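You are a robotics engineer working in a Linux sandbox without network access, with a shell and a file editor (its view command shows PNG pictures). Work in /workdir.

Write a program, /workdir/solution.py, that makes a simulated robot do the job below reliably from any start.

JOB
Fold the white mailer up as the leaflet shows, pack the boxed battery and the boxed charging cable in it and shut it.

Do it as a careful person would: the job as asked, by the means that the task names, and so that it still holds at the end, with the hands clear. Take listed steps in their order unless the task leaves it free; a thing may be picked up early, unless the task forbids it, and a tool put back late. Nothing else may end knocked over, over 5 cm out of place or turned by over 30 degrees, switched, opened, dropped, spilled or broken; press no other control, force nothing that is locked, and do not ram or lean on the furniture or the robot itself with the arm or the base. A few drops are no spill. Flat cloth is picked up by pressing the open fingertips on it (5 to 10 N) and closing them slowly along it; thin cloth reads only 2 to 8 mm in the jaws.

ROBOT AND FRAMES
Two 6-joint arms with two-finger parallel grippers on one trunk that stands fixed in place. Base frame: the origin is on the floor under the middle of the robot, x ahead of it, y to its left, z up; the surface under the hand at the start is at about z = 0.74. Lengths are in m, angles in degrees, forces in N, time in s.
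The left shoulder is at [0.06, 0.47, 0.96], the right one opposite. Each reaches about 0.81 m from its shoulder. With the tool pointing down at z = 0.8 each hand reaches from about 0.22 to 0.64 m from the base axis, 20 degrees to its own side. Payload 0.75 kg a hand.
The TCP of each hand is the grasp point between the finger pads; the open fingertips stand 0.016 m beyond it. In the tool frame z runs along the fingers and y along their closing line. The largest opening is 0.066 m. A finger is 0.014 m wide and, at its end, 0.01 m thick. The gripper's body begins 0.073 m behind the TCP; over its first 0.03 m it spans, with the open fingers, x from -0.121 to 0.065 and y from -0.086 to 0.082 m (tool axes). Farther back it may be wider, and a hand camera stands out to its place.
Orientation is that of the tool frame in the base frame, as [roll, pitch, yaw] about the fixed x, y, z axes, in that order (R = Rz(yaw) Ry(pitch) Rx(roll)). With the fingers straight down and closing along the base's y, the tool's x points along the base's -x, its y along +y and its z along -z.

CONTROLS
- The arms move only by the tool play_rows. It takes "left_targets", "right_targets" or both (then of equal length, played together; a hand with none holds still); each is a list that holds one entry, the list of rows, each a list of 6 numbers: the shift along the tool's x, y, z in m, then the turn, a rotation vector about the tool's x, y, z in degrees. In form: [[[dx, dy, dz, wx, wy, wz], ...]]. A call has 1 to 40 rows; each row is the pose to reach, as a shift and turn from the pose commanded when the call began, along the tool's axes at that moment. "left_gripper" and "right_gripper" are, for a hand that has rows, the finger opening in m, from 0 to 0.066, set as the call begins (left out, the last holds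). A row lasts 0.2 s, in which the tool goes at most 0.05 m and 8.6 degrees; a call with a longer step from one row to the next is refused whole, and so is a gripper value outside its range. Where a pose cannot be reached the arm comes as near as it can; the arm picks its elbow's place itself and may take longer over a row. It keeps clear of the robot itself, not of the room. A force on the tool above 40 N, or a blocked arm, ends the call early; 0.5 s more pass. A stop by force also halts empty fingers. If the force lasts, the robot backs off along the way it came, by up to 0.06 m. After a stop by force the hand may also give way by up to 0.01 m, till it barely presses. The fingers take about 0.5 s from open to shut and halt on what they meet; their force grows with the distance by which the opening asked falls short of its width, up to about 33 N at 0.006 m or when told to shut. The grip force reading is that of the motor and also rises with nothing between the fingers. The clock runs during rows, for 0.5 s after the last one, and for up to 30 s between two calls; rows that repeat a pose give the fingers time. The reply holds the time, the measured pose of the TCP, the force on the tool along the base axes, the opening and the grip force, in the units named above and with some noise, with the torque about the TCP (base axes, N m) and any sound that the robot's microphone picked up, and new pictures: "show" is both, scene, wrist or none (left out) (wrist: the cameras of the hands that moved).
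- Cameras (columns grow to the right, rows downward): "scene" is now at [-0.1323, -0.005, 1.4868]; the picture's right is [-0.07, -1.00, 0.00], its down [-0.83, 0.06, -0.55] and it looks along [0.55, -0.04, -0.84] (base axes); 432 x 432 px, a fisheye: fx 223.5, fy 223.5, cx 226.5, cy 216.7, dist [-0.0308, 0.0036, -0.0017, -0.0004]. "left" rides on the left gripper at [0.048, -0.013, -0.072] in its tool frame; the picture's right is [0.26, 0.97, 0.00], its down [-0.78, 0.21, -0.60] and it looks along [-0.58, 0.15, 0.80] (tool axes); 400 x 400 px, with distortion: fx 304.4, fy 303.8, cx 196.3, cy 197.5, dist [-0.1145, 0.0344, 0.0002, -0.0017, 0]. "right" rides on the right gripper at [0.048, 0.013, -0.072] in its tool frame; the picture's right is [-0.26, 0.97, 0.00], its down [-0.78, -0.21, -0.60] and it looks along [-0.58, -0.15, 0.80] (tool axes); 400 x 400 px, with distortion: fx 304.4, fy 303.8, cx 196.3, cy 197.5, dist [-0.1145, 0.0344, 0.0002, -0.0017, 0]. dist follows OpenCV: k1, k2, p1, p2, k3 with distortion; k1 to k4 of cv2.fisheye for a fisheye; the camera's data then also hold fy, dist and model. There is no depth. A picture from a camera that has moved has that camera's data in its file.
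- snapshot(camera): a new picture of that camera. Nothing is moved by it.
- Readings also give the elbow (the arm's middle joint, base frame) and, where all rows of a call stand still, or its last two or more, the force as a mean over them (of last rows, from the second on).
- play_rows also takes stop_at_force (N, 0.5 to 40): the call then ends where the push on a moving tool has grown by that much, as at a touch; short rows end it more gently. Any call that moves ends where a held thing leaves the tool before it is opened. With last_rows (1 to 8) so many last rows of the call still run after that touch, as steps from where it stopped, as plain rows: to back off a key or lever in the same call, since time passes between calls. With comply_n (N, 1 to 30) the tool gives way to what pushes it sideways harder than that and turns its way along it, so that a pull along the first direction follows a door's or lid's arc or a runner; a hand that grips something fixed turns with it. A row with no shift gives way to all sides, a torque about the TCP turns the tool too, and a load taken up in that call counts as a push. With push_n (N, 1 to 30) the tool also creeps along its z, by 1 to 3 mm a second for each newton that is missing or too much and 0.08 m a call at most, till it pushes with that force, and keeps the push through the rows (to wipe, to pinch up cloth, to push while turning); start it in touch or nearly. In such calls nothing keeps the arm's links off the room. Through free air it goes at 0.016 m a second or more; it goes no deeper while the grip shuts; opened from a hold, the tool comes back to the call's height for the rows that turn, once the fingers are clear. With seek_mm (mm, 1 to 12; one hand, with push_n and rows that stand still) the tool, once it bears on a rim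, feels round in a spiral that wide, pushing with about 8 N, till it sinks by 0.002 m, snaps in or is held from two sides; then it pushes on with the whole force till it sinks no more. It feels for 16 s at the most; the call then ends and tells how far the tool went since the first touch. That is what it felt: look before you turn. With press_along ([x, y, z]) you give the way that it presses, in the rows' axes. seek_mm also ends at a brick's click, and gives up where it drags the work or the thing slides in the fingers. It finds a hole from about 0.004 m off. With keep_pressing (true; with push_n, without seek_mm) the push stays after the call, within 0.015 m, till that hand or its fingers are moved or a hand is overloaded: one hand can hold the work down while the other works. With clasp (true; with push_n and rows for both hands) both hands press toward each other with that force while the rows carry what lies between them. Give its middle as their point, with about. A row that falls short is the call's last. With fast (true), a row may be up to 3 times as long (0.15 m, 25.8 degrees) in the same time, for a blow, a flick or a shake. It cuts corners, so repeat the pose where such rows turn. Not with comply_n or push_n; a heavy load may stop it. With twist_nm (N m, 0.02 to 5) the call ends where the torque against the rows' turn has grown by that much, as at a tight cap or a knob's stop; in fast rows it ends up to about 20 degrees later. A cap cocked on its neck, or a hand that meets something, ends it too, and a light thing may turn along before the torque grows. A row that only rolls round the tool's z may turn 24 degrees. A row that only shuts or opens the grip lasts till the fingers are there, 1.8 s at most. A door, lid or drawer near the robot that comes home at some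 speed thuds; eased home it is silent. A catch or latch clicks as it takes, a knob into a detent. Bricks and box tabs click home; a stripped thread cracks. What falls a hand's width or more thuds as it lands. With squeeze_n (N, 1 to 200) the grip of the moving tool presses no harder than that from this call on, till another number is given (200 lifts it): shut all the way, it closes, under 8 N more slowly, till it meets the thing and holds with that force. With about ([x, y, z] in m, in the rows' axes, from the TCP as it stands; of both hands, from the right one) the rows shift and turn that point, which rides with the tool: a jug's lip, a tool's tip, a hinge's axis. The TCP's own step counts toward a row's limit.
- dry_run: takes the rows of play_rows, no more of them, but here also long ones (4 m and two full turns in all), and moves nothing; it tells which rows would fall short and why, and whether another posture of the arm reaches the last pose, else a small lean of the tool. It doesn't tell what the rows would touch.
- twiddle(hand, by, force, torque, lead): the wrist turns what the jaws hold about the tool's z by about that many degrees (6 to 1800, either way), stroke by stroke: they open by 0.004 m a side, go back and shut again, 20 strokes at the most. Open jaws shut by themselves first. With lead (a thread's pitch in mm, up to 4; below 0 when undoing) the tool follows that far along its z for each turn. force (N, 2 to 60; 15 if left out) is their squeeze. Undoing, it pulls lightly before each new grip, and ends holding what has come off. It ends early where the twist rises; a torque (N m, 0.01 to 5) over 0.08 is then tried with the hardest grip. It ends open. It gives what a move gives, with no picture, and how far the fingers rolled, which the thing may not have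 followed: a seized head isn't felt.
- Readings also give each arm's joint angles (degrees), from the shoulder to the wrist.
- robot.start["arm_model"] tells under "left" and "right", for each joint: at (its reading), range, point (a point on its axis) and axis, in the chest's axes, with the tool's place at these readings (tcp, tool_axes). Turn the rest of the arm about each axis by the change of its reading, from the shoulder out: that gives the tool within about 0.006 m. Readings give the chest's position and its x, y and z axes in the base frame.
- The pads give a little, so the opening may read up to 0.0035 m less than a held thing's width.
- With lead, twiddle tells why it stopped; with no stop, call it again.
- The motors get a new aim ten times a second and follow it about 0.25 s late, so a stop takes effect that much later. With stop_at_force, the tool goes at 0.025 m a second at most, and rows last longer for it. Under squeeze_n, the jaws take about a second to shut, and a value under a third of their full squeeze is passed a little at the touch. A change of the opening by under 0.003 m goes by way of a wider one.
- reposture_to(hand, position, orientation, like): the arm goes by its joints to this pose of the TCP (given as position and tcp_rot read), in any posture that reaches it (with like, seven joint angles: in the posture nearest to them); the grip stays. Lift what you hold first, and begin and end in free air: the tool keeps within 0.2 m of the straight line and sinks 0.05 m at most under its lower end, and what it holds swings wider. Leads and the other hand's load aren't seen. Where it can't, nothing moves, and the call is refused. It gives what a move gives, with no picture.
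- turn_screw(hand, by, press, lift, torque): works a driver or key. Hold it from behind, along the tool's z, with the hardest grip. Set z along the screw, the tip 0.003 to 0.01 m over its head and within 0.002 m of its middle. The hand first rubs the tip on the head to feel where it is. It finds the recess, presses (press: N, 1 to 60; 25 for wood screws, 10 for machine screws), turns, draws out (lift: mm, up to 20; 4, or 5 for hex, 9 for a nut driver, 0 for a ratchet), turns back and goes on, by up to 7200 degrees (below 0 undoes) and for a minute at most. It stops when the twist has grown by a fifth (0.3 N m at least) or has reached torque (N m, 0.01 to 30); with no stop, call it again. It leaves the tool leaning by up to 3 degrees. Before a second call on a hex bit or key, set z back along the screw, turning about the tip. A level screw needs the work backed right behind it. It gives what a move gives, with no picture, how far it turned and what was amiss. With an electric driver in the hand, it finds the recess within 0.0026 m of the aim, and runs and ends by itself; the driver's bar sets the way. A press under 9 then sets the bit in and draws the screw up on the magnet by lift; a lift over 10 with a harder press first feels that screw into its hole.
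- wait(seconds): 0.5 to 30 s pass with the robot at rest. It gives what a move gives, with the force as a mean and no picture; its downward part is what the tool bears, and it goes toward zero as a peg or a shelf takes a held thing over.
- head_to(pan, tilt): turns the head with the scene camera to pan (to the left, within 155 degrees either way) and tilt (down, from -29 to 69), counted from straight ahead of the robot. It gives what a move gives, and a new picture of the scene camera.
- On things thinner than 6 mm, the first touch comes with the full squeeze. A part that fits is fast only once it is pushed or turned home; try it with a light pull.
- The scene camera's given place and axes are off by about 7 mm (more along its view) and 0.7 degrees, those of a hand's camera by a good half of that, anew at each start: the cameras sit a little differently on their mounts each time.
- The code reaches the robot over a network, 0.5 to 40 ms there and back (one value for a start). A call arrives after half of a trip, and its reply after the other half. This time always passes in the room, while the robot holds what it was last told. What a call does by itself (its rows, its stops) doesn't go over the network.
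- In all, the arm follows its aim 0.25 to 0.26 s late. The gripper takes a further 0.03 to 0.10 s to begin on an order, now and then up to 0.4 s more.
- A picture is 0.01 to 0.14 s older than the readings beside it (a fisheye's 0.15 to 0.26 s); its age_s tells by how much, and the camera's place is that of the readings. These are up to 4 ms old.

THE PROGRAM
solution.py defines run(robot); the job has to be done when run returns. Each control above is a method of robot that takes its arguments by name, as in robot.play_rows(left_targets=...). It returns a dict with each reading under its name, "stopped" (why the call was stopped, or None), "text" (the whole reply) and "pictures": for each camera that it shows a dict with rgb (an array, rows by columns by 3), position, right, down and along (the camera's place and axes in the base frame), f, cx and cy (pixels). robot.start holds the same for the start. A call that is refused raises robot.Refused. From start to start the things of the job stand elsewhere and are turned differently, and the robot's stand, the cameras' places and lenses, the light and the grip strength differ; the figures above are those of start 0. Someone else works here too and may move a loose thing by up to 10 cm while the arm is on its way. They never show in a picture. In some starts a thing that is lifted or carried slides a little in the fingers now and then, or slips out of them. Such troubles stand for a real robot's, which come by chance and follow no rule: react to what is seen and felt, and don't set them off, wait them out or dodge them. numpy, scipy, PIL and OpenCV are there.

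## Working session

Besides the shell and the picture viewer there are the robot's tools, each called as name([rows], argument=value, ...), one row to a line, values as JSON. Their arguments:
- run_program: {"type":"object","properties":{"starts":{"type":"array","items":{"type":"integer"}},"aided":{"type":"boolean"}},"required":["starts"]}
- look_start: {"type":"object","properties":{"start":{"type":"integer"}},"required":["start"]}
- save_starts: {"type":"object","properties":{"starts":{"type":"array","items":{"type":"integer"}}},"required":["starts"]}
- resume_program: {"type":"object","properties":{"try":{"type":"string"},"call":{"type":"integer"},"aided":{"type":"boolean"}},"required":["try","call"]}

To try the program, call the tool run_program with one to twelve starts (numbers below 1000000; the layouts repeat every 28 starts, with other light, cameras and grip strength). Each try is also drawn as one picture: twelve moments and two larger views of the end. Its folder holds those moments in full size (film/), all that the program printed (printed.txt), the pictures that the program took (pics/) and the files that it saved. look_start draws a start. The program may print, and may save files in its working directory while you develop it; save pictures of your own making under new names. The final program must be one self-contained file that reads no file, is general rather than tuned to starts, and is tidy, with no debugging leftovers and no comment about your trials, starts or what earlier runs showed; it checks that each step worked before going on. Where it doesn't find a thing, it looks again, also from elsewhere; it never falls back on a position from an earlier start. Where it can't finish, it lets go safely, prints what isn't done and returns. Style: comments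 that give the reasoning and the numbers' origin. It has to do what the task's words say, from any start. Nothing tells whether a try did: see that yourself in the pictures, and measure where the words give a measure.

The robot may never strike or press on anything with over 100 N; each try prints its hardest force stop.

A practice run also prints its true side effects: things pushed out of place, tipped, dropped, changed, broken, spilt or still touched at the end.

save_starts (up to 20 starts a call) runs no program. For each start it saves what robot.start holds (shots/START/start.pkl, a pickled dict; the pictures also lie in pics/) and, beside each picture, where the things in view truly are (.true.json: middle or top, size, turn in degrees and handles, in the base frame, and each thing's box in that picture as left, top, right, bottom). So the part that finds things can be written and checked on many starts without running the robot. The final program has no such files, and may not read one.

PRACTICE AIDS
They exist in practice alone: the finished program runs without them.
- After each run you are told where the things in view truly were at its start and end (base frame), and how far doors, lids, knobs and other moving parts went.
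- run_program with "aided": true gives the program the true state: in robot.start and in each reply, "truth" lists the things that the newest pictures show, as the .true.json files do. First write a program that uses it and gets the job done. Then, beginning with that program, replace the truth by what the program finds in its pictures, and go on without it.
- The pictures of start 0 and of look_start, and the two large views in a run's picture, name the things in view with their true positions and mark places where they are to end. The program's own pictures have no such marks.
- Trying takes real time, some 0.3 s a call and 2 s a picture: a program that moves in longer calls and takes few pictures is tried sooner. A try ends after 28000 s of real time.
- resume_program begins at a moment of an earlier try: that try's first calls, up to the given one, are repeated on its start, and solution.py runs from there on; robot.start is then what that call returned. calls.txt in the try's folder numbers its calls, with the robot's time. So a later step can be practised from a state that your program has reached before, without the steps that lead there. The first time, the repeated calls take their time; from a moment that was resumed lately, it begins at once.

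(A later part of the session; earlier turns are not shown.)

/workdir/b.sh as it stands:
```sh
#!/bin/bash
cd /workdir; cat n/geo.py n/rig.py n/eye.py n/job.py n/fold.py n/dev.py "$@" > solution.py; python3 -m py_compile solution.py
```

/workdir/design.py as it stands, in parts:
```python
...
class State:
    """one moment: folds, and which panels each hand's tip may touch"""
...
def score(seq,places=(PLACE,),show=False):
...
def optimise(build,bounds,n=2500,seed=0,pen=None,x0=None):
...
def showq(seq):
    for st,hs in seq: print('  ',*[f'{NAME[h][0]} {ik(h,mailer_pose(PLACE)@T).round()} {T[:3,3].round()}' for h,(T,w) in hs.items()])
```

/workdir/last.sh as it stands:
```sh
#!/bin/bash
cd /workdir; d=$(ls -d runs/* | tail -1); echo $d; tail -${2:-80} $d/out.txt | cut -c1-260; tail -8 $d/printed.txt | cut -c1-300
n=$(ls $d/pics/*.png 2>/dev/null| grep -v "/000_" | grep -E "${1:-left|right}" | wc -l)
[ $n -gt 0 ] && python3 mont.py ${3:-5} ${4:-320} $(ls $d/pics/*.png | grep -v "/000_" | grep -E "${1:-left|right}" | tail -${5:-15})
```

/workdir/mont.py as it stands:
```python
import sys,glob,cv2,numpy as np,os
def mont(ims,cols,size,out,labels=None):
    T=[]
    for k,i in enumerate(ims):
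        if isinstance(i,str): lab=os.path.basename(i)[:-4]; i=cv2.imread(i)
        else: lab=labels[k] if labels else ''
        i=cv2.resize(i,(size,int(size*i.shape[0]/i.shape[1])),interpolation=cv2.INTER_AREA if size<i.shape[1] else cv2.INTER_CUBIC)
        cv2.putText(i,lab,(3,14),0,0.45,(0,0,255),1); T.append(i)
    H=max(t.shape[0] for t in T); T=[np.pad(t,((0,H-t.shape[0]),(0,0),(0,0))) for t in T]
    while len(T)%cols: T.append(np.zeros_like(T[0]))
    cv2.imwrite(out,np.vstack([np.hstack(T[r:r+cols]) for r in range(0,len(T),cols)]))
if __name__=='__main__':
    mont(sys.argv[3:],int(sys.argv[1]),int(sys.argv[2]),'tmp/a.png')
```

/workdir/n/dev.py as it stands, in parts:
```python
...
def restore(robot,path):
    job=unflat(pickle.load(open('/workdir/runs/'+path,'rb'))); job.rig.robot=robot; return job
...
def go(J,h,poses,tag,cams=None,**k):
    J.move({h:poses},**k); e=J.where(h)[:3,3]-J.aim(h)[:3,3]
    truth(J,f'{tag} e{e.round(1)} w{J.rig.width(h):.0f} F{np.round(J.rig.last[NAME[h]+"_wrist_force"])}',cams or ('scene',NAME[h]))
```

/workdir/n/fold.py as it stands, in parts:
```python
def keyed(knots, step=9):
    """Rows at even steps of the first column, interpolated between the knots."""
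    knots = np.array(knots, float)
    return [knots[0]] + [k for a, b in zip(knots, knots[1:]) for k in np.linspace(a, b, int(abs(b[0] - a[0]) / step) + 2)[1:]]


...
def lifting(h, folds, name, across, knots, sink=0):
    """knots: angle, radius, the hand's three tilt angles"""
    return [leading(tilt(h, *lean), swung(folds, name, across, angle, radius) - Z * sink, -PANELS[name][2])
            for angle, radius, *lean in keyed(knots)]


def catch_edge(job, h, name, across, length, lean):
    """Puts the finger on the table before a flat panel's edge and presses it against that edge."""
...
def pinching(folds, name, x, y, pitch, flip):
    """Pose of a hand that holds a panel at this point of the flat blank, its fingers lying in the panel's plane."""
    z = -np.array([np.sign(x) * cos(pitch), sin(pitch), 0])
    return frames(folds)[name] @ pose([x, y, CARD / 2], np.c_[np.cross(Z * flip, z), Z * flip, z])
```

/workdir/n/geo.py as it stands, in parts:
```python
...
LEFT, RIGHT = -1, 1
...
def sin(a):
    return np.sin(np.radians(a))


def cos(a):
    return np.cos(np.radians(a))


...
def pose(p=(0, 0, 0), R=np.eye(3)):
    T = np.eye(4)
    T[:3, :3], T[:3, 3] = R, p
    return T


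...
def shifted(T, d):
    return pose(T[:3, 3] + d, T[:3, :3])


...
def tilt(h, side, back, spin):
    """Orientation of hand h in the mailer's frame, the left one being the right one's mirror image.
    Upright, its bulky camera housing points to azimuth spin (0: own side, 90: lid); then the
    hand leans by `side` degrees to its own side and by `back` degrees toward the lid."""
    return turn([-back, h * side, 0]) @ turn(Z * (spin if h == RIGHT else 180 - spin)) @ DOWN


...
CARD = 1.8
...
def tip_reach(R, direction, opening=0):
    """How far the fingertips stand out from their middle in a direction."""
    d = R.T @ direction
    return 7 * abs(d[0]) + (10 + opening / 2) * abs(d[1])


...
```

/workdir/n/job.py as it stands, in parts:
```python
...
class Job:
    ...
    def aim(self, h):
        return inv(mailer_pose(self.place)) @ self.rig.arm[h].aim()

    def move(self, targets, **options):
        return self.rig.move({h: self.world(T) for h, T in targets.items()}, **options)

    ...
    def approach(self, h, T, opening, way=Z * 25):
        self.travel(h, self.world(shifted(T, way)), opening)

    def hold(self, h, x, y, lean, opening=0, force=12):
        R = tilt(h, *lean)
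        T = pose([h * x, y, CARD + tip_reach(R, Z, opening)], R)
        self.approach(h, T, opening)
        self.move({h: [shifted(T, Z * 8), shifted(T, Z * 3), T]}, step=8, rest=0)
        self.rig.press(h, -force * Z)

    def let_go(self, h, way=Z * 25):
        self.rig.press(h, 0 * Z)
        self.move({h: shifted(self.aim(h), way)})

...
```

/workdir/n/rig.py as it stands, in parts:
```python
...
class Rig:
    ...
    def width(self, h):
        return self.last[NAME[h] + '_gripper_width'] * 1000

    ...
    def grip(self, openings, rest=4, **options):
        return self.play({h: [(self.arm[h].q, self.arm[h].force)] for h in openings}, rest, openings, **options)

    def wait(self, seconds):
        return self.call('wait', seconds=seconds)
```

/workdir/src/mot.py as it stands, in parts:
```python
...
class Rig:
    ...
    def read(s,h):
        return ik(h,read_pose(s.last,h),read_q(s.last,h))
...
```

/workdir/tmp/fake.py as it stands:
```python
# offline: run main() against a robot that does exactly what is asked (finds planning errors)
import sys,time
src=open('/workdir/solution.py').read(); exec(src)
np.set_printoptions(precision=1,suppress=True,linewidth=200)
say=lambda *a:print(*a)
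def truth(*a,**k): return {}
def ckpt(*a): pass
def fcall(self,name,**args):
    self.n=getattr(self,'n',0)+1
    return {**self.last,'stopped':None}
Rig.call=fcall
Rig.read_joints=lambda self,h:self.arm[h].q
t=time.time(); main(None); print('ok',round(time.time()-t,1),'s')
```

```bash
cd /workdir; cat > n/e2.py <<'E'
def lift_front(J):
    g=J.rig; h=LEFT
    J.hold(RIGHT,57,44,(25,15,211),56); truth(J,'held',('left',))
    s=catch_edge(J,h,'front',-45,58,(5,12,0))
    L=lambda *k:lifting(h,J.folds,'front',-45,k,s)
    J.move({h:L((0,50,5,12,0),(45,50,10,5,0),(75,44,15,-4,3))},step=5,rest=0)
    s=0
    go(J,h,L((75,44,15,-4,3),(110,44,22,-2,3),(125,45,24,-1,3)),'peak',step=6)
    g.wait(5)
    go(J,h,L((125,45,24,-1,3),(110,46,22,-2,3),(55,48,15,-4,3)),'rest',('left','scene'),step=8)
def lift_ear(J):
    g=J.rig; h=LEFT; n=('back ear',h)
    s=catch_edge(J,h,n,76,48.6,(-5,-8,95))
    L=lambda *k:lifting(h,J.folds,n,76,k,s)
    J.move({h:L((0,41,-5,-8,95),(45,41,3,-5,100))},step=4,rest=0)
    go(J,h,L((45,41,3,-5,100),(75,35,12,-3,105),(112,36,24,-1,110)),'112',step=5)
    g.wait(5)
    go(J,h,L((112,36,24,-1,110),(40,40,20,-1,110)),'rest',step=8)
def back_wall(J):
    g=J.rig; h=LEFT; n=('back ear',h)
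    J.let_go(h,Z*40-X*20); J.let_go(RIGHT)
    J.hold(RIGHT,143,-4,(40,0,180-8),58,22); truth(J,'held',('scene',))
    def P(*knots):
        return [pinching({'back':a,n:e},n,-88.4-28,53.6+46,p,-1) for a,e,p in keyed(knots,7)]
    T=P((0,62,23))[0]
    J.approach(h,T,26,-T[:3,2]*30); J.move({h:T},step=6)
    g.grip({h:0},squeeze_n=15); say(g.width(h))
    go(J,h,P((0,62,23),(70,31,43),(105,-33,38)),'105',('scene',),step=5)
    go(J,h,P((105,-33,38),(163,-65,30)),'163',('scene','right','left'),step=5)
    g.wait(6); truth(J,'wait',('scene','left'))
    go(J,h,P((163,-65,30),(105,-33,38),(93,15,41)),'93',('scene',),step=5)
    g.grip({h:26}); T=J.aim(h); J.move({h:shifted(T,-T[:3,2]*35)}); truth(J,'free',('scene','left'))
def main(robot):
    J=restore(robot,'024_start5/ck_canon.pkl')
    lift_front(J)
    lift_ear(J)
    ckpt(J,'ear')
    back_wall(J)
    ckpt(J,'back')
E
python3 - <<'E'
exec(open('/workdir/n/geo.py').read())
np.set_printoptions(precision=2,suppress=True)
def old(h,lean,toward): return tilt(h, lean * cos(toward), lean * sin(toward), toward + 180)
print(29*cos(31),29*sin(31),old(RIGHT,29,31)[2], 40*cos(-12),40*sin(-12),old(RIGHT,40,-12)[2])
E
sed -i 's/(40,0,180-8)/(39,-8.3,168)/; s/(25,15,211)/(24.9,14.9,211)/' n/e2.py
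./b.sh n/e2.py; OMP_NUM_THREADS=1 python3 tmp/fake.py
```

```text
24.857851720361257 14.93610417239157 [-0.48  0.   -0.87] 39.12590402935223 -8.316467632710374 [-0.64 -0.   -0.77]
catch front 5.0 [ 0.  7. -5.]
catch ('back ear', -1) 5.0 [ 7. -0. -5.]
0.0
ok 1.9 s
```

resume_program(try="runs/024_start5", call=43, aided=true)

```text
start 5: the program ran to its end; ended at 214 s after 49 calls; force stops 1, the hardest at 44 N; side effects: spares box left back ear is still touched; spares box right side is still touched; spares box right inner is still touched; picture: runs/048_start5/film.png
truly, at the start (base frame, m): white mailer middle [0.304, -0.008, 0.741], turned -81.0 degrees; boxed battery middle [0.323, -0.343, 0.748], turned 127.0 degrees; white mailer inside top [0.308, -0.008, 0.742], turned -81.0 degrees; boxed charging cable middle [0.296, 0.302, 0.749], turned 161.0 degrees; white mailer right outer wall middle [0.321, -0.127, 0.741], turned to -0.0 degrees (shut 90.0, open 0.0); white mailer right wall top middle [0.326, -0.158, 0.741], turned to 0.0 degrees (shut 90.0, open 0.0); white mailer right inner wall middle [0.331, -0.188, 0.741], turned to 0.0 degrees (shut 90.0, open 0.0); white mailer right back ear middle [0.4, -0.107, 0.741], turned to 0.0 degrees (shut 90.0, open 0.0); white mailer right front ear middle [0.24, -0.131, 0.741], turned to -0.0 degrees (shut 90.0, open 0.0); white mailer back wall middle [0.385, 0.004, 0.741], turned to -0.0 degrees (shut 90.0, open 0.0); white mailer front wall middle [0.222, -0.02, 0.741], turned to 0.0 degrees (shut 90.0, open 0.0); white mailer right lid wing middle [0.483, -0.087, 0.741], turned to 0.0 degrees (shut 90.0, open 0.0); white mailer left back ear middle [0.367, 0.114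, 0.741], turned to 0.0 degrees (shut 90.0, open 0.0); white mailer left outer wall middle [0.286, 0.111, 0.741], turned to -0.0 degrees (shut 90.0, open 0.0); white mailer left wall top middle [0.281, 0.141, 0.741], turned to 0.0 degrees (shut 90.0, open 0.0); white mailer left inner wall middle [0.277, 0.172, 0.741], turned to 0.0 degrees (shut 90.0, open 0.0)
truly, at the end (base frame, m): white mailer middle [0.342, 0.001, 0.741], turned -89.0 degrees; boxed battery middle [0.323, -0.343, 0.748], turned 127.0 degrees; white mailer inside top [0.346, 0.001, 0.742], turned -89.0 degrees; boxed charging cable middle [0.296, 0.302, 0.749], turned 161.0 degrees; white mailer right wall top middle [0.345, -0.15, 0.741], turned to 0.5 degrees (shut 90.0, open 0.0); white mailer right inner wall middle [0.345, -0.181, 0.741], turned to -0.4 degrees (shut 90.0, open 0.0); white mailer left back ear middle [0.381, 0.101, 0.773], turned to -62.5 degrees (shut 90.0, open 0.0); white mailer right outer wall middle [0.344, -0.119, 0.741], turned to -0.1 degrees (shut 90.0, open 0.0); white mailer right back ear middle [0.378, -0.109, 0.762], turned to -19.3 degrees (shut 90.0, open 0.0); white mailer left outer wall middle [0.34, 0.121, 0.741], turned to 0.0 degrees (shut 90.0, open 0.0); white mailer left lid wing middle [0.298, 0.104, 0.798], turned to 0.1 degrees (shut 90.0, open 0.0); white mailer right front ear middle [0.281, -0.112, 0.767], turned to 0.1 degrees (shut 90.0, open 0.0); white mailer right lid wing middle [0.301, -0.104, 0.798], turned to 0.1 degrees (shut 90.0, open 0.0); white mailer left wall top middle [0.339, 0.152, 0.741], turned to 0.7 degrees (shut 90.0, open 0.0); white mailer left inner wall middle [0.339, 0.183, 0.741], turned to -0.0 degrees (shut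 90.0, open 0.0); white mailer back wall middle [0.371, 0.002, 0.756], turned to 149.2 degrees (shut 90.0, open 0.0)
truly, parts that move: white mailer right outer wall turns from 90 (shut) to 0 (open) degrees: -0 at the start, -0.2 to 1.2 on the way, -0.1 at the end; white mailer right wall top turns from 90 (shut) to 0 (open) degrees: 0 at the start, 0 to 1.4 on the way, 0.5 at the end; white mailer right inner wall turns from 90 (shut) to 0 (open) degrees: 0 at the start, -1.1 to 0 on the way, -0.4 at the end; white mailer right back ear turns from 90 (shut) to 0 (open) degrees: 0 at the start, -19.3 to 1.1 on the way, -19.3 at the end; white mailer right front ear turns from 90 (shut) to 0 (open) degrees: -0 at the start, -0 to 0.1 on the way, 0.1 at the end; white mailer back wall turns from 90 (shut) to 0 (open) degrees: -0 at the start, -0.1 to 149.2 on the way, 149.2 at the end; white mailer front wall turns from 90 (shut) to 0 (open) degrees: 0 at the start, 0 to 120.9 on the way, 69.3 at the end; white mailer right lid wing turns from 90 (shut) to 0 (open) degrees: 0 at the start, 0 to 0.1 on the way, 0.1 at the end
```

```bash
cd /workdir; ./last.sh left 40 5 300 10
```

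```text
runs/048_start5
T 47 held moved [ 1.1 -0.5  0.2] 
catch front 1.2 [ 0.8  2.1 -0.4]
T 52 pass1 moved [ 0.1 -0.3 -0.3] front=36
T 54 pass2 moved [ 0.1 -0.5 -0.3] front=12
T 58 peak e[ 2.3 -2.1  2.4] w0 F[-10.  10.   5.] moved [ 0.3 -0.5 -0.3] front=119
T 62 rest e[-2.  -0.2  0.2] w0 F[1. 1. 4.] moved [-0.1 -0.3  0. ] front=69
catch ('back ear', -1) 2.6 [ 2.2  0.8 -1.3]
T 67 pass1 moved [-0.  -0.1 -0.1] Lbe=38
T 69 pass2 moved [-0.  -0.1 -0.1] Lbe=13
T 73 112 e[-0.9 -0.   0.9] w0 F[ 2. -2.  6.] moved [-0.  -0.1 -0.1] Lbe=108
T 77 rest e[-0.1 -1.3  0.8] w0 F[ 3. -3.  5.] moved [-0.2 -0.4  0.2] Lbe=62
CKPT ear call 77 t 182.1
T 85 held moved [-0.6 -0.6 -0.2] 
0.8
T 91 105 e[-0.1  1.4 -0.1] w1 F[-12.   5.   4.] moved [-1.   0.1  0.4] tilt 1 back=104 Lbe=-31 Rbe=1 Ro=1 Ri=-1
call 92 ['stopped in row 20 (right hand): the force on the tool passed its limit at 44 N (the readings are from after the stop); the commanded pose is now the measured one']
lution.py", line 810, in back_wall
    go(J,h,P((105,-33,38),(163,-65,30)),'163',('scene','right','left'),step=5)
    ~~^^^^^^^^^^^^^^^^^^^^^^^^^^^^^^^^^^^^^^^^^^^^^^^^^^^^^^^^^^^^^^^^^^^^^^^^
  File "solution.py", line 780, in go
    J.move({h:poses},**k); e=J.where(h)[:3,3]-J.aim(h)[:3,3]
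    ~~~~~~^^^^^^^^^^^^^^^
  File "solution.py", line 599, in move
    return self.rig.move({h: self.world(T) for h, T in targets.items()}, **options)
           ~~~~~~~~~~~~~^^^^^^^^^^^^^^^^^^^^^^^^^^^^^^^^^^^^^^^^^^^^^^^^^^^^^^^^^^^
  File "solution.py", line 369, in move
    return self.play(paths, **options)
           ~~~~~~~~~^^^^^^^^^^^^^^^^^^
  File "solution.py", line 353, in play
    raise Failed(reply['stopped'])
<run_path>.Failed: stopped in row 20 (right hand): the force on the tool passed its limit at 44 N (the readings are from after the stop); the commanded pose is now the measured one
```

```bash
cd /workdir; export OMP_NUM_THREADS=1; cat > tmp/d7.py <<'E'
exec(open('design.py').read())
n=('back ear',LEFT); ang=(0,35,70,90,105,125,140,158)
S=[State({'front':70,'back':a}) for a in ang]
def A(x,y,lean,w=66):
    R=tilt(RIGHT,*lean); return pose([x,y,CARD+tip_reach(R,Z,w)],R),w
for x,l in ((165,(20,0,0)),(175,(15,0,0)),(185,(10,0,0)),(165,(40,0,180)),(175,(45,0,180)),(180,(24,0,0))):
    seq=[(s,{RIGHT:A(x,0,l)}) for s in S]; print(x,l); score(seq,show=True); showq(seq[:1])
def build(x):
    seq=[]
    for i,a in enumerate(ang):
        e=np.interp(a,(0,70,105,158),[62,*x[0:3]]); f={'front':70,'back':a,n:e}; p=np.interp(a,(0,70,105,158),[23,x[3],x[4],x[5]])
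        seq.append((State(f,{LEFT:[n]}),{LEFT:(pinching(f,n,-88.4-28,53.6+46,p,-1),24 if i==0 else 2)}))
    return seq
score(build([31,-33,-65,43,38,30]),show=True); showq(build([31,-33,-65,43,38,30]))
x=optimise(build,[(0,60),(-45,0),(-70,-20),(20,50),(10,50),(10,50)],n=400,pen=lambda x:-0.004*x[2]); showq(build(x)[-2:])
E
python3 tmp/d7.py
```

```text
165 (20, 0, 0)
   rbody:('wing', 1)@5=-0.0 rq@0=1.4 rtable@0=1.9
   r [ 39.  29. 117.  37.  26.  97.] [165.   0.   4.]
175 (15, 0, 0)
   rbody:('wing', 1)@5=0.1 rq@0=1.6
   r [ 40.  28. 116.  25.  28. 109.] [175.   0.   4.]
185 (10, 0, 0)
   rbody:('wing', 1)@5=0.3 rq@0=1.9
   r [ 41.  29. 114.  15.  31. 119.] [185.   0.   3.]
165 (40, 0, 180)
   rtable@0=0.8 rbody:('wing', 1)@4=1.5 rq@0=2.2
   r [  30.   31.  125.   88.   34. -140.] [165.   0.   6.]
175 (45, 0, 180)
   rtable@0=0.5 rq@0=2.2
   r [  27.   33.  127.   94.   39. -150.] [175.   0.   7.]
180 (24, 0, 0)
   rq@0=1.4 rbody:('wing', 1)@5=1.4 rtable@0=1.6
   r [ 35.  28. 121.  50.  26.  81.] [180.   0.   5.]
   lq@7=0.9 lfing*@7=1.5 lbody:tuck@2=1.6 ltable@3=1.7 lfing:('wing', -1)@3=1.7 lbody:('wing', -1)@3=2.0
   l [30. 55. 64. 36. 74. 10.] [-102.  100.   26.]
   l [ 32.  38.  95.  50.  45. -29.] [-108.   80.   44.]
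   l [ 35.  30. 112.  76.  27. -83.] [-112.   56.   49.]
   l [  28.   36.  107.   78.   46. -130.] [-116.   56.   47.]
   l [  29.   40.   95.   58.   56. -139.] [-112.   56.   49.]
   l [  33.   34.  101.   53.   45. -152.] [-108.   43.   50.]
   l [  39.   30.  105.   45.   35. -155.] [-105.   33.   48.]
   l [  47.   27.  110.   20.   21. -139.] [-100.   20.   42.]
best 0.47 [26, -44, -70, 40, 40, 29]
   lq@0=1.3 lfing*@7=1.5 ltable@3=1.7 lfing:('wing', -1)@3=1.9 lbody:tuck@4=2.0 lbody:('wing', -1)@3=2.1
   l [  40.   32.   99.   33.   40. -146.] [-102.   34.   49.]
   l [  48.   29.  105.   12.   28. -132.] [-98.  21.  43.]
```

```bash
cd /workdir && ls n tmp runs | head -120 && wc -l n/*.py
```

```text
n:
dev.py
e1.py
e2.py
e3.py
e4.py
e5.py
e6.py
e7.py
eye.py
fold.py
geo.py
job.py
rig.py

runs:
002_start1
003_start0
004_start0
004_start2
005_start2
006_start2
007_start2
008_start2
009_start2
010_start2
011_start2
012_start2
013_start2
014_start2
015_start2
016_start2
017_start2
018_start2
019_start2
020_start2
021_start2
021_start4
022_start2
023_start2
024_start5
025_start5
026_start5
027_start5
028_start5
029_start5
030_start5
031_start5
032_start5
033_start5
034_start5
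035_start5
036_start5
037_start5
038_start5
039_start5
040_start5
041_start5
042_start5
043_start5
044_start5
045_start5
046_start5
047_start5
048_start5

tmp:
D.pkl
a.png
an2.py
an3.py
an4.py
an5.py
an6.py
an7.py
an8.py
b-1.png
b1.png
d1.py
d10.py
d11.py
d2.py
d3.py
d4.py
d5.py
d6.py
d7.py
d8.py
d9.py
fake.py
m0.png
m1.png
m2.png
m3.png
mean.pkl
o1
o1.txt
o2
o2.txt
sag.py
t.py
t1.py
top.py
   68 n/dev.py
   11 n/e1.py
   39 n/e2.py
   19 n/e3.py
   16 n/e4.py
   28 n/e5.py
   25 n/e6.py
   19 n/e7.py
  180 n/eye.py
   46 n/fold.py
  243 n/geo.py
   87 n/job.py
  157 n/rig.py
  938 total
```

```bash
cd /workdir && cat n/geo.py n/rig.py
```

```text
import cv2
import numpy as np
from scipy.optimize import least_squares
from scipy.sparse.csgraph import dijkstra
from scipy.spatial import ConvexHull
from scipy.spatial.transform import Rotation

LEFT, RIGHT = -1, 1
HANDS = (LEFT, RIGHT)
NAME = {LEFT: 'left', RIGHT: 'right'}
TABLE = 740.0
X, Y, Z = np.eye(3)


def sin(a):
    return np.sin(np.radians(a))


def cos(a):
    return np.cos(np.radians(a))


def unit(v):
    return np.asarray(v, float) / np.linalg.norm(v)


def turn(vector):
    """Rotation matrix of a rotation vector in degrees."""
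    return cv2.Rodrigues(np.radians(np.asarray(vector, float)))[0]


def turn_of(R):
    return np.degrees(Rotation.from_matrix(R).as_rotvec())


def pose(p=(0, 0, 0), R=np.eye(3)):
    T = np.eye(4)
    T[:3, :3], T[:3, 3] = R, p
    return T


def inv(T):
    return pose(-T[:3, :3].T @ T[:3, 3], T[:3, :3].T)


def apply(T, P):
    return np.asarray(P, float) @ T[:3, :3].T + T[:3, 3]


def twist(x):
    return pose(x[:3], turn(x[3:]))


def between(A, B, t):
    return pose(A[:3, 3] + (B[:3, 3] - A[:3, 3]) * t, A[:3, :3] @ turn(turn_of(A[:3, :3].T @ B[:3, :3]) * t))


def gap(A, B):
    c = (np.trace(A[:3, :3].T @ B[:3, :3]) - 1) / 2
    return np.linalg.norm(A[:3, 3] - B[:3, 3]), np.degrees(np.arccos(np.clip(c, -1, 1)))


def shifted(T, d):
    return pose(T[:3, 3] + d, T[:3, :3])


def wrap(a, period=360):
    return (a + period / 2) % period - period / 2


# ---------------------------------------------------------------- arms
UPPER_ARM, FOREARM, HAND, TCP = np.array([60., 0, 300]), 300., 216., pose([0, 0, -16])
DOWN = np.diag([-1., 1, -1])


def shoulder(h):
    return np.array([60., -470 * h, 960])


def links(h, q):
    R = turn(Z * h * q[0]) @ turn(Y * q[1])
    elbow = shoulder(h) + R @ UPPER_ARM
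    R = R @ turn(Y * q[2])
    wrist = elbow + R[:, 2] * FOREARM
    R = R @ turn(Z * h * q[3]) @ turn(Y * q[4]) @ turn(Z * h * q[5])
    return elbow, wrist, pose(wrist + R[:, 2] * HAND, R)


def fk(h, q):
    return links(h, q)[2]


def ik(h, T):
    w = T[:3, 3] - T[:3, 2] * HAND - shoulder(h)
    upper, kink = np.linalg.norm(UPPER_ARM), np.arctan2(UPPER_ARM[0], UPPER_ARM[2])
    bend = np.arccos(np.clip((w @ w - upper ** 2 - FOREARM ** 2) / (2 * upper * FOREARM), -1, 1))
    waist = np.degrees(np.arctan2(w[1], w[0]))
    lift = np.degrees(np.arctan2(np.hypot(w[0], w[1]), w[2]) - kink
                      - np.arctan2(FOREARM * np.sin(bend), upper + FOREARM * np.cos(bend)))
    elbow = np.degrees(bend + kink)
    M = (turn(Z * waist) @ turn(Y * (lift + elbow))).T @ T[:3, :3]
    roll, pitch, spin = np.degrees([np.arctan2(M[1, 2], M[0, 2]), np.arccos(np.clip(M[2, 2], -1, 1)),
                                    np.arctan2(M[2, 1], -M[2, 0])])
    return np.array([h * waist, lift, elbow, h * roll, pitch, h * spin])


def joint_room(q):
    """Degrees left to the nearest joint limit, to the stretched elbow and to the straight wrist."""
    return min(68 - q[1], q[2] - 18, 165 - q[2], 165 - abs(q[3]), q[4] - 12, 123 - q[4], 172 - abs(q[5]))


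def tilt(h, side, back, spin):
    """Orientation of hand h in the mailer's frame, the left one being the right one's mirror image.
    Upright, its bulky camera housing points to azimuth spin (0: own side, 90: lid); then the
    hand leans by `side` degrees to its own side and by `back` degrees toward the lid."""
    return turn([-back, h * side, 0]) @ turn(Z * (spin if h == RIGHT else 180 - spin)) @ DOWN


class Solid:
    """A convex part of the gripper."""

    def __init__(self, corners):
        self.corners = np.array(corners, float)
        self.planes = np.unique(ConvexHull(self.corners).equations.round(6), axis=0)

    @classmethod
    def block(cls, xs, ys, depths):
        return cls([(x, y, -d) for x in xs for y in ys for d in depths])

    def distance(self, P):
        return (P @ self.planes[:, :3].T + self.planes[:, 3]).max(1)


def finger_solid(sections):
    return Solid([(s * half, y, -depth) for depth, half, thick in sections for s in (-1, 1) for y in (0, thick)])


FINGERTIP = Solid.block((-7, 7), (0, 10), (0, 20))
FINGER = finger_solid([(20, 12, 10), (64, 28, 29), (86, 28, 38)])
BODY = [Solid.block((-30, 30), (-84, 84), (88, 119)),
        Solid.block((-121, 0), (-23, 23), (97, 152)),
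        Solid.block((0, 65), (-27, 27), (77, 110)),
        Solid.block((-33, 33), (-40, 40), (119, 240))]


def hand_distance(T, opening, P):
    """Distances of the points P from the fingertips, the rest of the fingers and the body of a hand at T."""
    L = apply(inv(T), P)
    F = np.c_[L[:, 0], abs(L[:, 1]) - opening / 2, L[:, 2]]
    return FINGERTIP.distance(F), FINGER.distance(F), np.min([b.distance(L) for b in BODY], 0)


def solid_points(solid):
    c = solid.corners
    pairs = [(a, b) for i, a in enumerate(c) for b in c[:i]]
    return np.unique(np.round([a + (b - a) * t for a, b in pairs for t in (0, .25, .5, .75, 1)]), axis=0)


FINGER_POINTS = np.r_[FINGERTIP.corners, solid_points(FINGER)[::3], FINGER.corners]
BODY_POINTS = np.concatenate([solid_points(b) for b in BODY])


def hand_points(T, opening):
    F = FINGER_POINTS + Y * opening / 2
    return apply(T, np.r_[F, F * [1, -1, 1]]), apply(T, BODY_POINTS)


# ---------------------------------------------------------------- mailer
CARD = 1.8


def mirrored(half):
    return half + [(-x, y) for x, y in half[::-1]]


def make_panels():
    """name: (parent, point on the hinge, direction away from the hinge, outline in the flat blank)"""
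    panels = {
        'floor': (None, (0, 0), (0, 1), mirrored([(90.7, -53.6), (90.7, 53.6)])),
        'front': ('floor', (0, -53.6), (0, -1),
                  mirrored([(4, -101.4), (9.5, -106), (11, -111.6), (88.4, -111.6), (88.4, -53.6)])),
        'back': ('floor', (0, 53.6), (0, 1), mirrored([(88.4, 53.6), (88.4, 111.6)])),
        'lid': ('back', (0, 111.6), (0, 1), mirrored([(82.3, 111.6), (82.3, 215.5)])),
        'tuck': ('lid', (0, 215.5), (0, 1),
                 mirrored([(79.3, 215.5), (79.3, 248.5), (77.8, 256), (73.5, 262.7), (67, 267), (59.3, 268.5)]))}
    ear = [(88.4, 55.6), (137, 58.5), (137, 94.8), (112.5, 108.8), (88.4, 110.3)]
    for s in HANDS:
        for name, parent, x0, outline in (
                ('front ear', 'front', 88.4, [(x, -y) for x, y in ear]),
                ('back ear', 'back', 88.4, ear),
                ('wing', 'lid', 82.3, [(82.3, 113), (100, 119.5), (108, 126), (117, 136.5), (131.3, 158),
                                       (131.3, 195), (82.3, 212.5)]),
                ('outer', 'floor', 90.7, [(90.7, -54.8), (148.8, -54.8), (148.8, 54.8), (90.7, 54.8)]),
                ('top', ('outer', s), 148.8, [(148.8, -51.8), (153.6, -51.8), (153.6, 51.8), (148.8, 51.8)]),
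                ('inner', ('top', s), 153.6, [(153.6, -51.8), (210, -48.8), (210, 48.8), (153.6, 51.8)])):
            panels[name, s] = (parent, (s * x0, 0), (s, 0), [(s * x, y) for x, y in outline])
    return {name: (parent, np.r_[at, CARD / 2], np.r_[away, 0.], np.array([(x, y, CARD / 2) for x, y in outline]))
            for name, (parent, at, away, outline) in panels.items()}


def spread(outline, step):
    """Points along an outline and on a grid inside it."""
    rim = [a + (b - a) * t for a, b in zip(outline, np.roll(outline, -1, 0))
           for t in np.linspace(0, 1, int(np.linalg.norm(b - a) / step * 1.5) + 1, endpoint=False)]
    low, high = outline.min(0), outline.max(0)
    grid = [(x, y, low[2]) for x in np.arange(low[0] + step, high[0], step) for y in np.arange(low[1] + step, high[1], step)
            if cv2.pointPolygonTest(outline[:, :2].astype(np.float32), (x, y), False) > 0]
    return np.array(rim + grid)


PANELS = make_panels()
PANEL_POINTS = {name: spread(panel[3], 11) for name, panel in PANELS.items()}


def frames(folds):
    """Where each panel of the flat blank has gone at these fold angles."""
    out = {}
    for name, (parent, at, away, _) in PANELS.items():
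        R = turn(np.cross(away, Z) * folds.get(name, 0))
        out[name] = out[parent] @ pose(at - R @ at, R) if parent else np.eye(4)
    return out


def mailer_pose(place):
    return pose([place[0], place[1], TABLE], turn(Z * place[2]))


def on_panel(folds, name, x, y):
    """A point of a panel's outside, given in the flat blank, and the panel's inward normal."""
    T = frames(folds)[name]
    return apply(T, [x, y, 0]), T[:3, 2]


def tip_reach(R, direction, opening=0):
    """How far the fingertips stand out from their middle in a direction."""
    d = R.T @ direction
    return 7 * abs(d[0]) + (10 + opening / 2) * abs(d[1])


def pushing(folds, name, x, y, R):
    """Pose in which the shut fingertips touch a panel's outside about this point."""
    p, n = on_panel(folds, name, x, y)
    return pose(p - n * tip_reach(R, n), R)


# ---------------------------------------------------------------- motion
class Failed(Exception):
    """A step did not work out."""


STIFFNESS = np.radians([80, 130, 220, 20, 50, 10]) * 1000
PARK = {h: pose([300, -400 * h, 985], DOWN) for h in HANDS}
WIDEST = 66


def droop(h, q):
    """How far each joint sags under the arm's weight and how far its friction holds it back, in degrees."""
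    upper, fore = sin(q[1] + 11.3), sin(q[1] + q[2])
    hand = fore * cos(q[4]) + cos(q[1] + q[2]) * sin(q[4]) * cos(q[3])
    sag = np.array([0, 1.03 * upper + .8 * fore + .17 * hand, .37 * fore, -.48 * fore * sin(q[4]) * sin(q[3]), 0, 0])
    return sag, np.array([.15, .58, .33, .12, .26, .2]) + [0, .41, .3, .26, 0, 0] * abs(sag)


def jacobian(h, q):
    tip = fk(h, q)[:3, 3]
    return np.array([fk(h, q + 0.01 * e)[:3, 3] - tip for e in np.eye(6)]).T / np.radians(0.01)


class Arm:
    def __init__(self, h):
        self.h = h
        self.zero, self.mount = np.zeros(6), np.zeros(6)
        self.opening = WIDEST

    def adopt(self, command, q):
        self.command, self.q, self.pulled, self.force = command, q, q, np.zeros(3)
        sag, friction = droop(self.h, q)
        self.lag = np.clip((ik(self.h, command) + sag - q) / friction, -1, 1)

    def aim(self):
        return fk(self.h, self.q + self.zero)

    def joints(self, T):
        q = ik(self.h, T) - self.zero
        if joint_room(q) < 0:
            raise Failed(f'the {NAME[self.h]} hand cannot reach a pose {q.round()}')
        return q

    def command_for(self, q, force):
        pulled = q + (jacobian(self.h, q).T @ force / STIFFNESS if force.any() else 0)
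        self.lag = np.clip(self.lag + (pulled - self.pulled) / 0.1, -1, 1)
        self.q, self.pulled, self.force = q, pulled, force
        sag, friction = droop(self.h, q)
        return fk(self.h, pulled - sag + friction * self.lag)


class Rig:
    def __init__(self, robot):
        self.robot, self.last = robot, robot.start
        self.arm = {h: Arm(h) for h in HANDS}
        self.heard = ''

    def call(self, name, **args):
        reply = getattr(self.robot, name)(**args)
        note_call(self, name, reply)
        if 'left_position' in reply:
            self.last = reply
        self.heard += reply['text']
        return reply

    def read_pose(self, h):
        R = Rotation.from_euler('xyz', self.last[NAME[h] + '_tcp_rot'], degrees=True).as_matrix()
        return pose(np.array(self.last[NAME[h] + '_position']) * 1000, R) @ inv(TCP)

    def read_joints(self, h):
        return ik(h, self.read_pose(h))

    def tip(self, h):
        return fk(h, self.read_joints(h) + self.arm[h].zero)

    def width(self, h):
        return self.last[NAME[h] + '_gripper_width'] * 1000

    def reposture(self, h, T):
        tcp = T @ TCP
        self.call('reposture_to', hand=NAME[h], position=(tcp[:3, 3] / 1000).tolist(),
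                  orientation=Rotation.from_matrix(tcp[:3, :3]).as_euler('xyz', degrees=True).tolist())
        self.arm[h].adopt(T, self.read_joints(h))

    def play(self, paths, rest=1, grip=None, **options):
        """paths: for each hand a list of (joints, force), one entry per row."""
        count = max(map(len, paths.values())) + rest
        check_hands(self, paths, grip)
        for first in range(0, count, 40):
            args = dict(options)
            for h, path in paths.items():
                arm = self.arm[h]
                origin, rows = inv(arm.command @ TCP), []
                for i in range(first, min(count, first + 40)):
                    T = arm.command_for(*path[min(i, len(path) - 1)])
                    shift, angle = gap(arm.command @ TCP, T @ TCP)
                    arm.command = between(arm.command, T, 1 / max(1, shift / 46, angle / 8.3))
                    step = origin @ arm.command @ TCP
                    rows.append(np.r_[step[:3, 3] / 1000, turn_of(step[:3, :3])].tolist())
                args[NAME[h] + '_targets'] = [rows]
                if grip and h in grip and first == 0:
                    arm.opening = grip[h]
                    args[NAME[h] + '_gripper'] = grip[h] / 1000
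            reply = self.call('play_rows', **args)
            if reply['stopped']:
                for h in HANDS:
                    self.arm[h].adopt(self.read_pose(h), self.read_joints(h))
                raise Failed(reply['stopped'])
        return reply

    def move(self, targets, step=12, push=None, **options):
        """Straight lines through the poses given for each hand, `step` mm a row."""
        targets = {h: [T] if np.ndim(T) == 2 else T for h, T in targets.items()}
        at = {h: self.arm[h].aim() for h in targets}
        force = {h: np.array((push or {}).get(h, self.arm[h].force), float) for h in targets}
        paths = {h: [] for h in targets}
        for k in range(max(map(len, targets.values()))):
            to = {h: poses[min(k, len(poses) - 1)] for h, poses in targets.items()}
            shift, angle = np.max([gap(at[h], to[h]) for h in targets], 0)
            rows = int(np.ceil(max(shift / step, angle / 5.5, 0.5) - 0.01))
            for h in targets:
                paths[h] += [(self.arm[h].joints(between(at[h], to[h], (i + 1) / rows)), force[h]) for i in range(rows)]
            at = to
        return self.play(paths, **options)

    def swing(self, routes, **options):
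        """Through the joint positions given for each hand, evenly in the joints."""
        paths = {}
        for h, route in routes.items():
            paths[h] = []
            for a, b in zip([self.arm[h].q] + route, route):
                poses = [fk(h, q) for q in np.linspace(a, b, 11)]
                shift, angle = 10 * np.max([gap(A, B) for A, B in zip(poses, poses[1:])], 0)
                rows = int(max(shift / 35, angle / 7)) + 1
                paths[h] += [(a + (b - a) * min(1, (i + 1) / (rows + 0.3)), np.zeros(3)) for i in range(rows + 1)]
        reply = self.play(paths, **options)
        for h in routes:
            arm = self.arm[h]
            shift, angle = gap(self.tip(h), arm.aim())
            if shift > 4 or angle > 2:
                say('RESYNC', h, shift, angle)
                q = arm.q
                self.reposture(h, arm.command)
                reply = self.play({h: [(q, np.zeros(3))]}, **options)
        return reply

    def press(self, h, force):
        arm = self.arm[h]
        return self.play({h: [(arm.q, f) for f in np.linspace(arm.force, force, 5)[1:]]}, rest=0)

    def grip(self, openings, rest=4, **options):
        return self.play({h: [(self.arm[h].q, self.arm[h].force)] for h in openings}, rest, openings, **options)

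    def wait(self, seconds):
        return self.call('wait', seconds=seconds)
```

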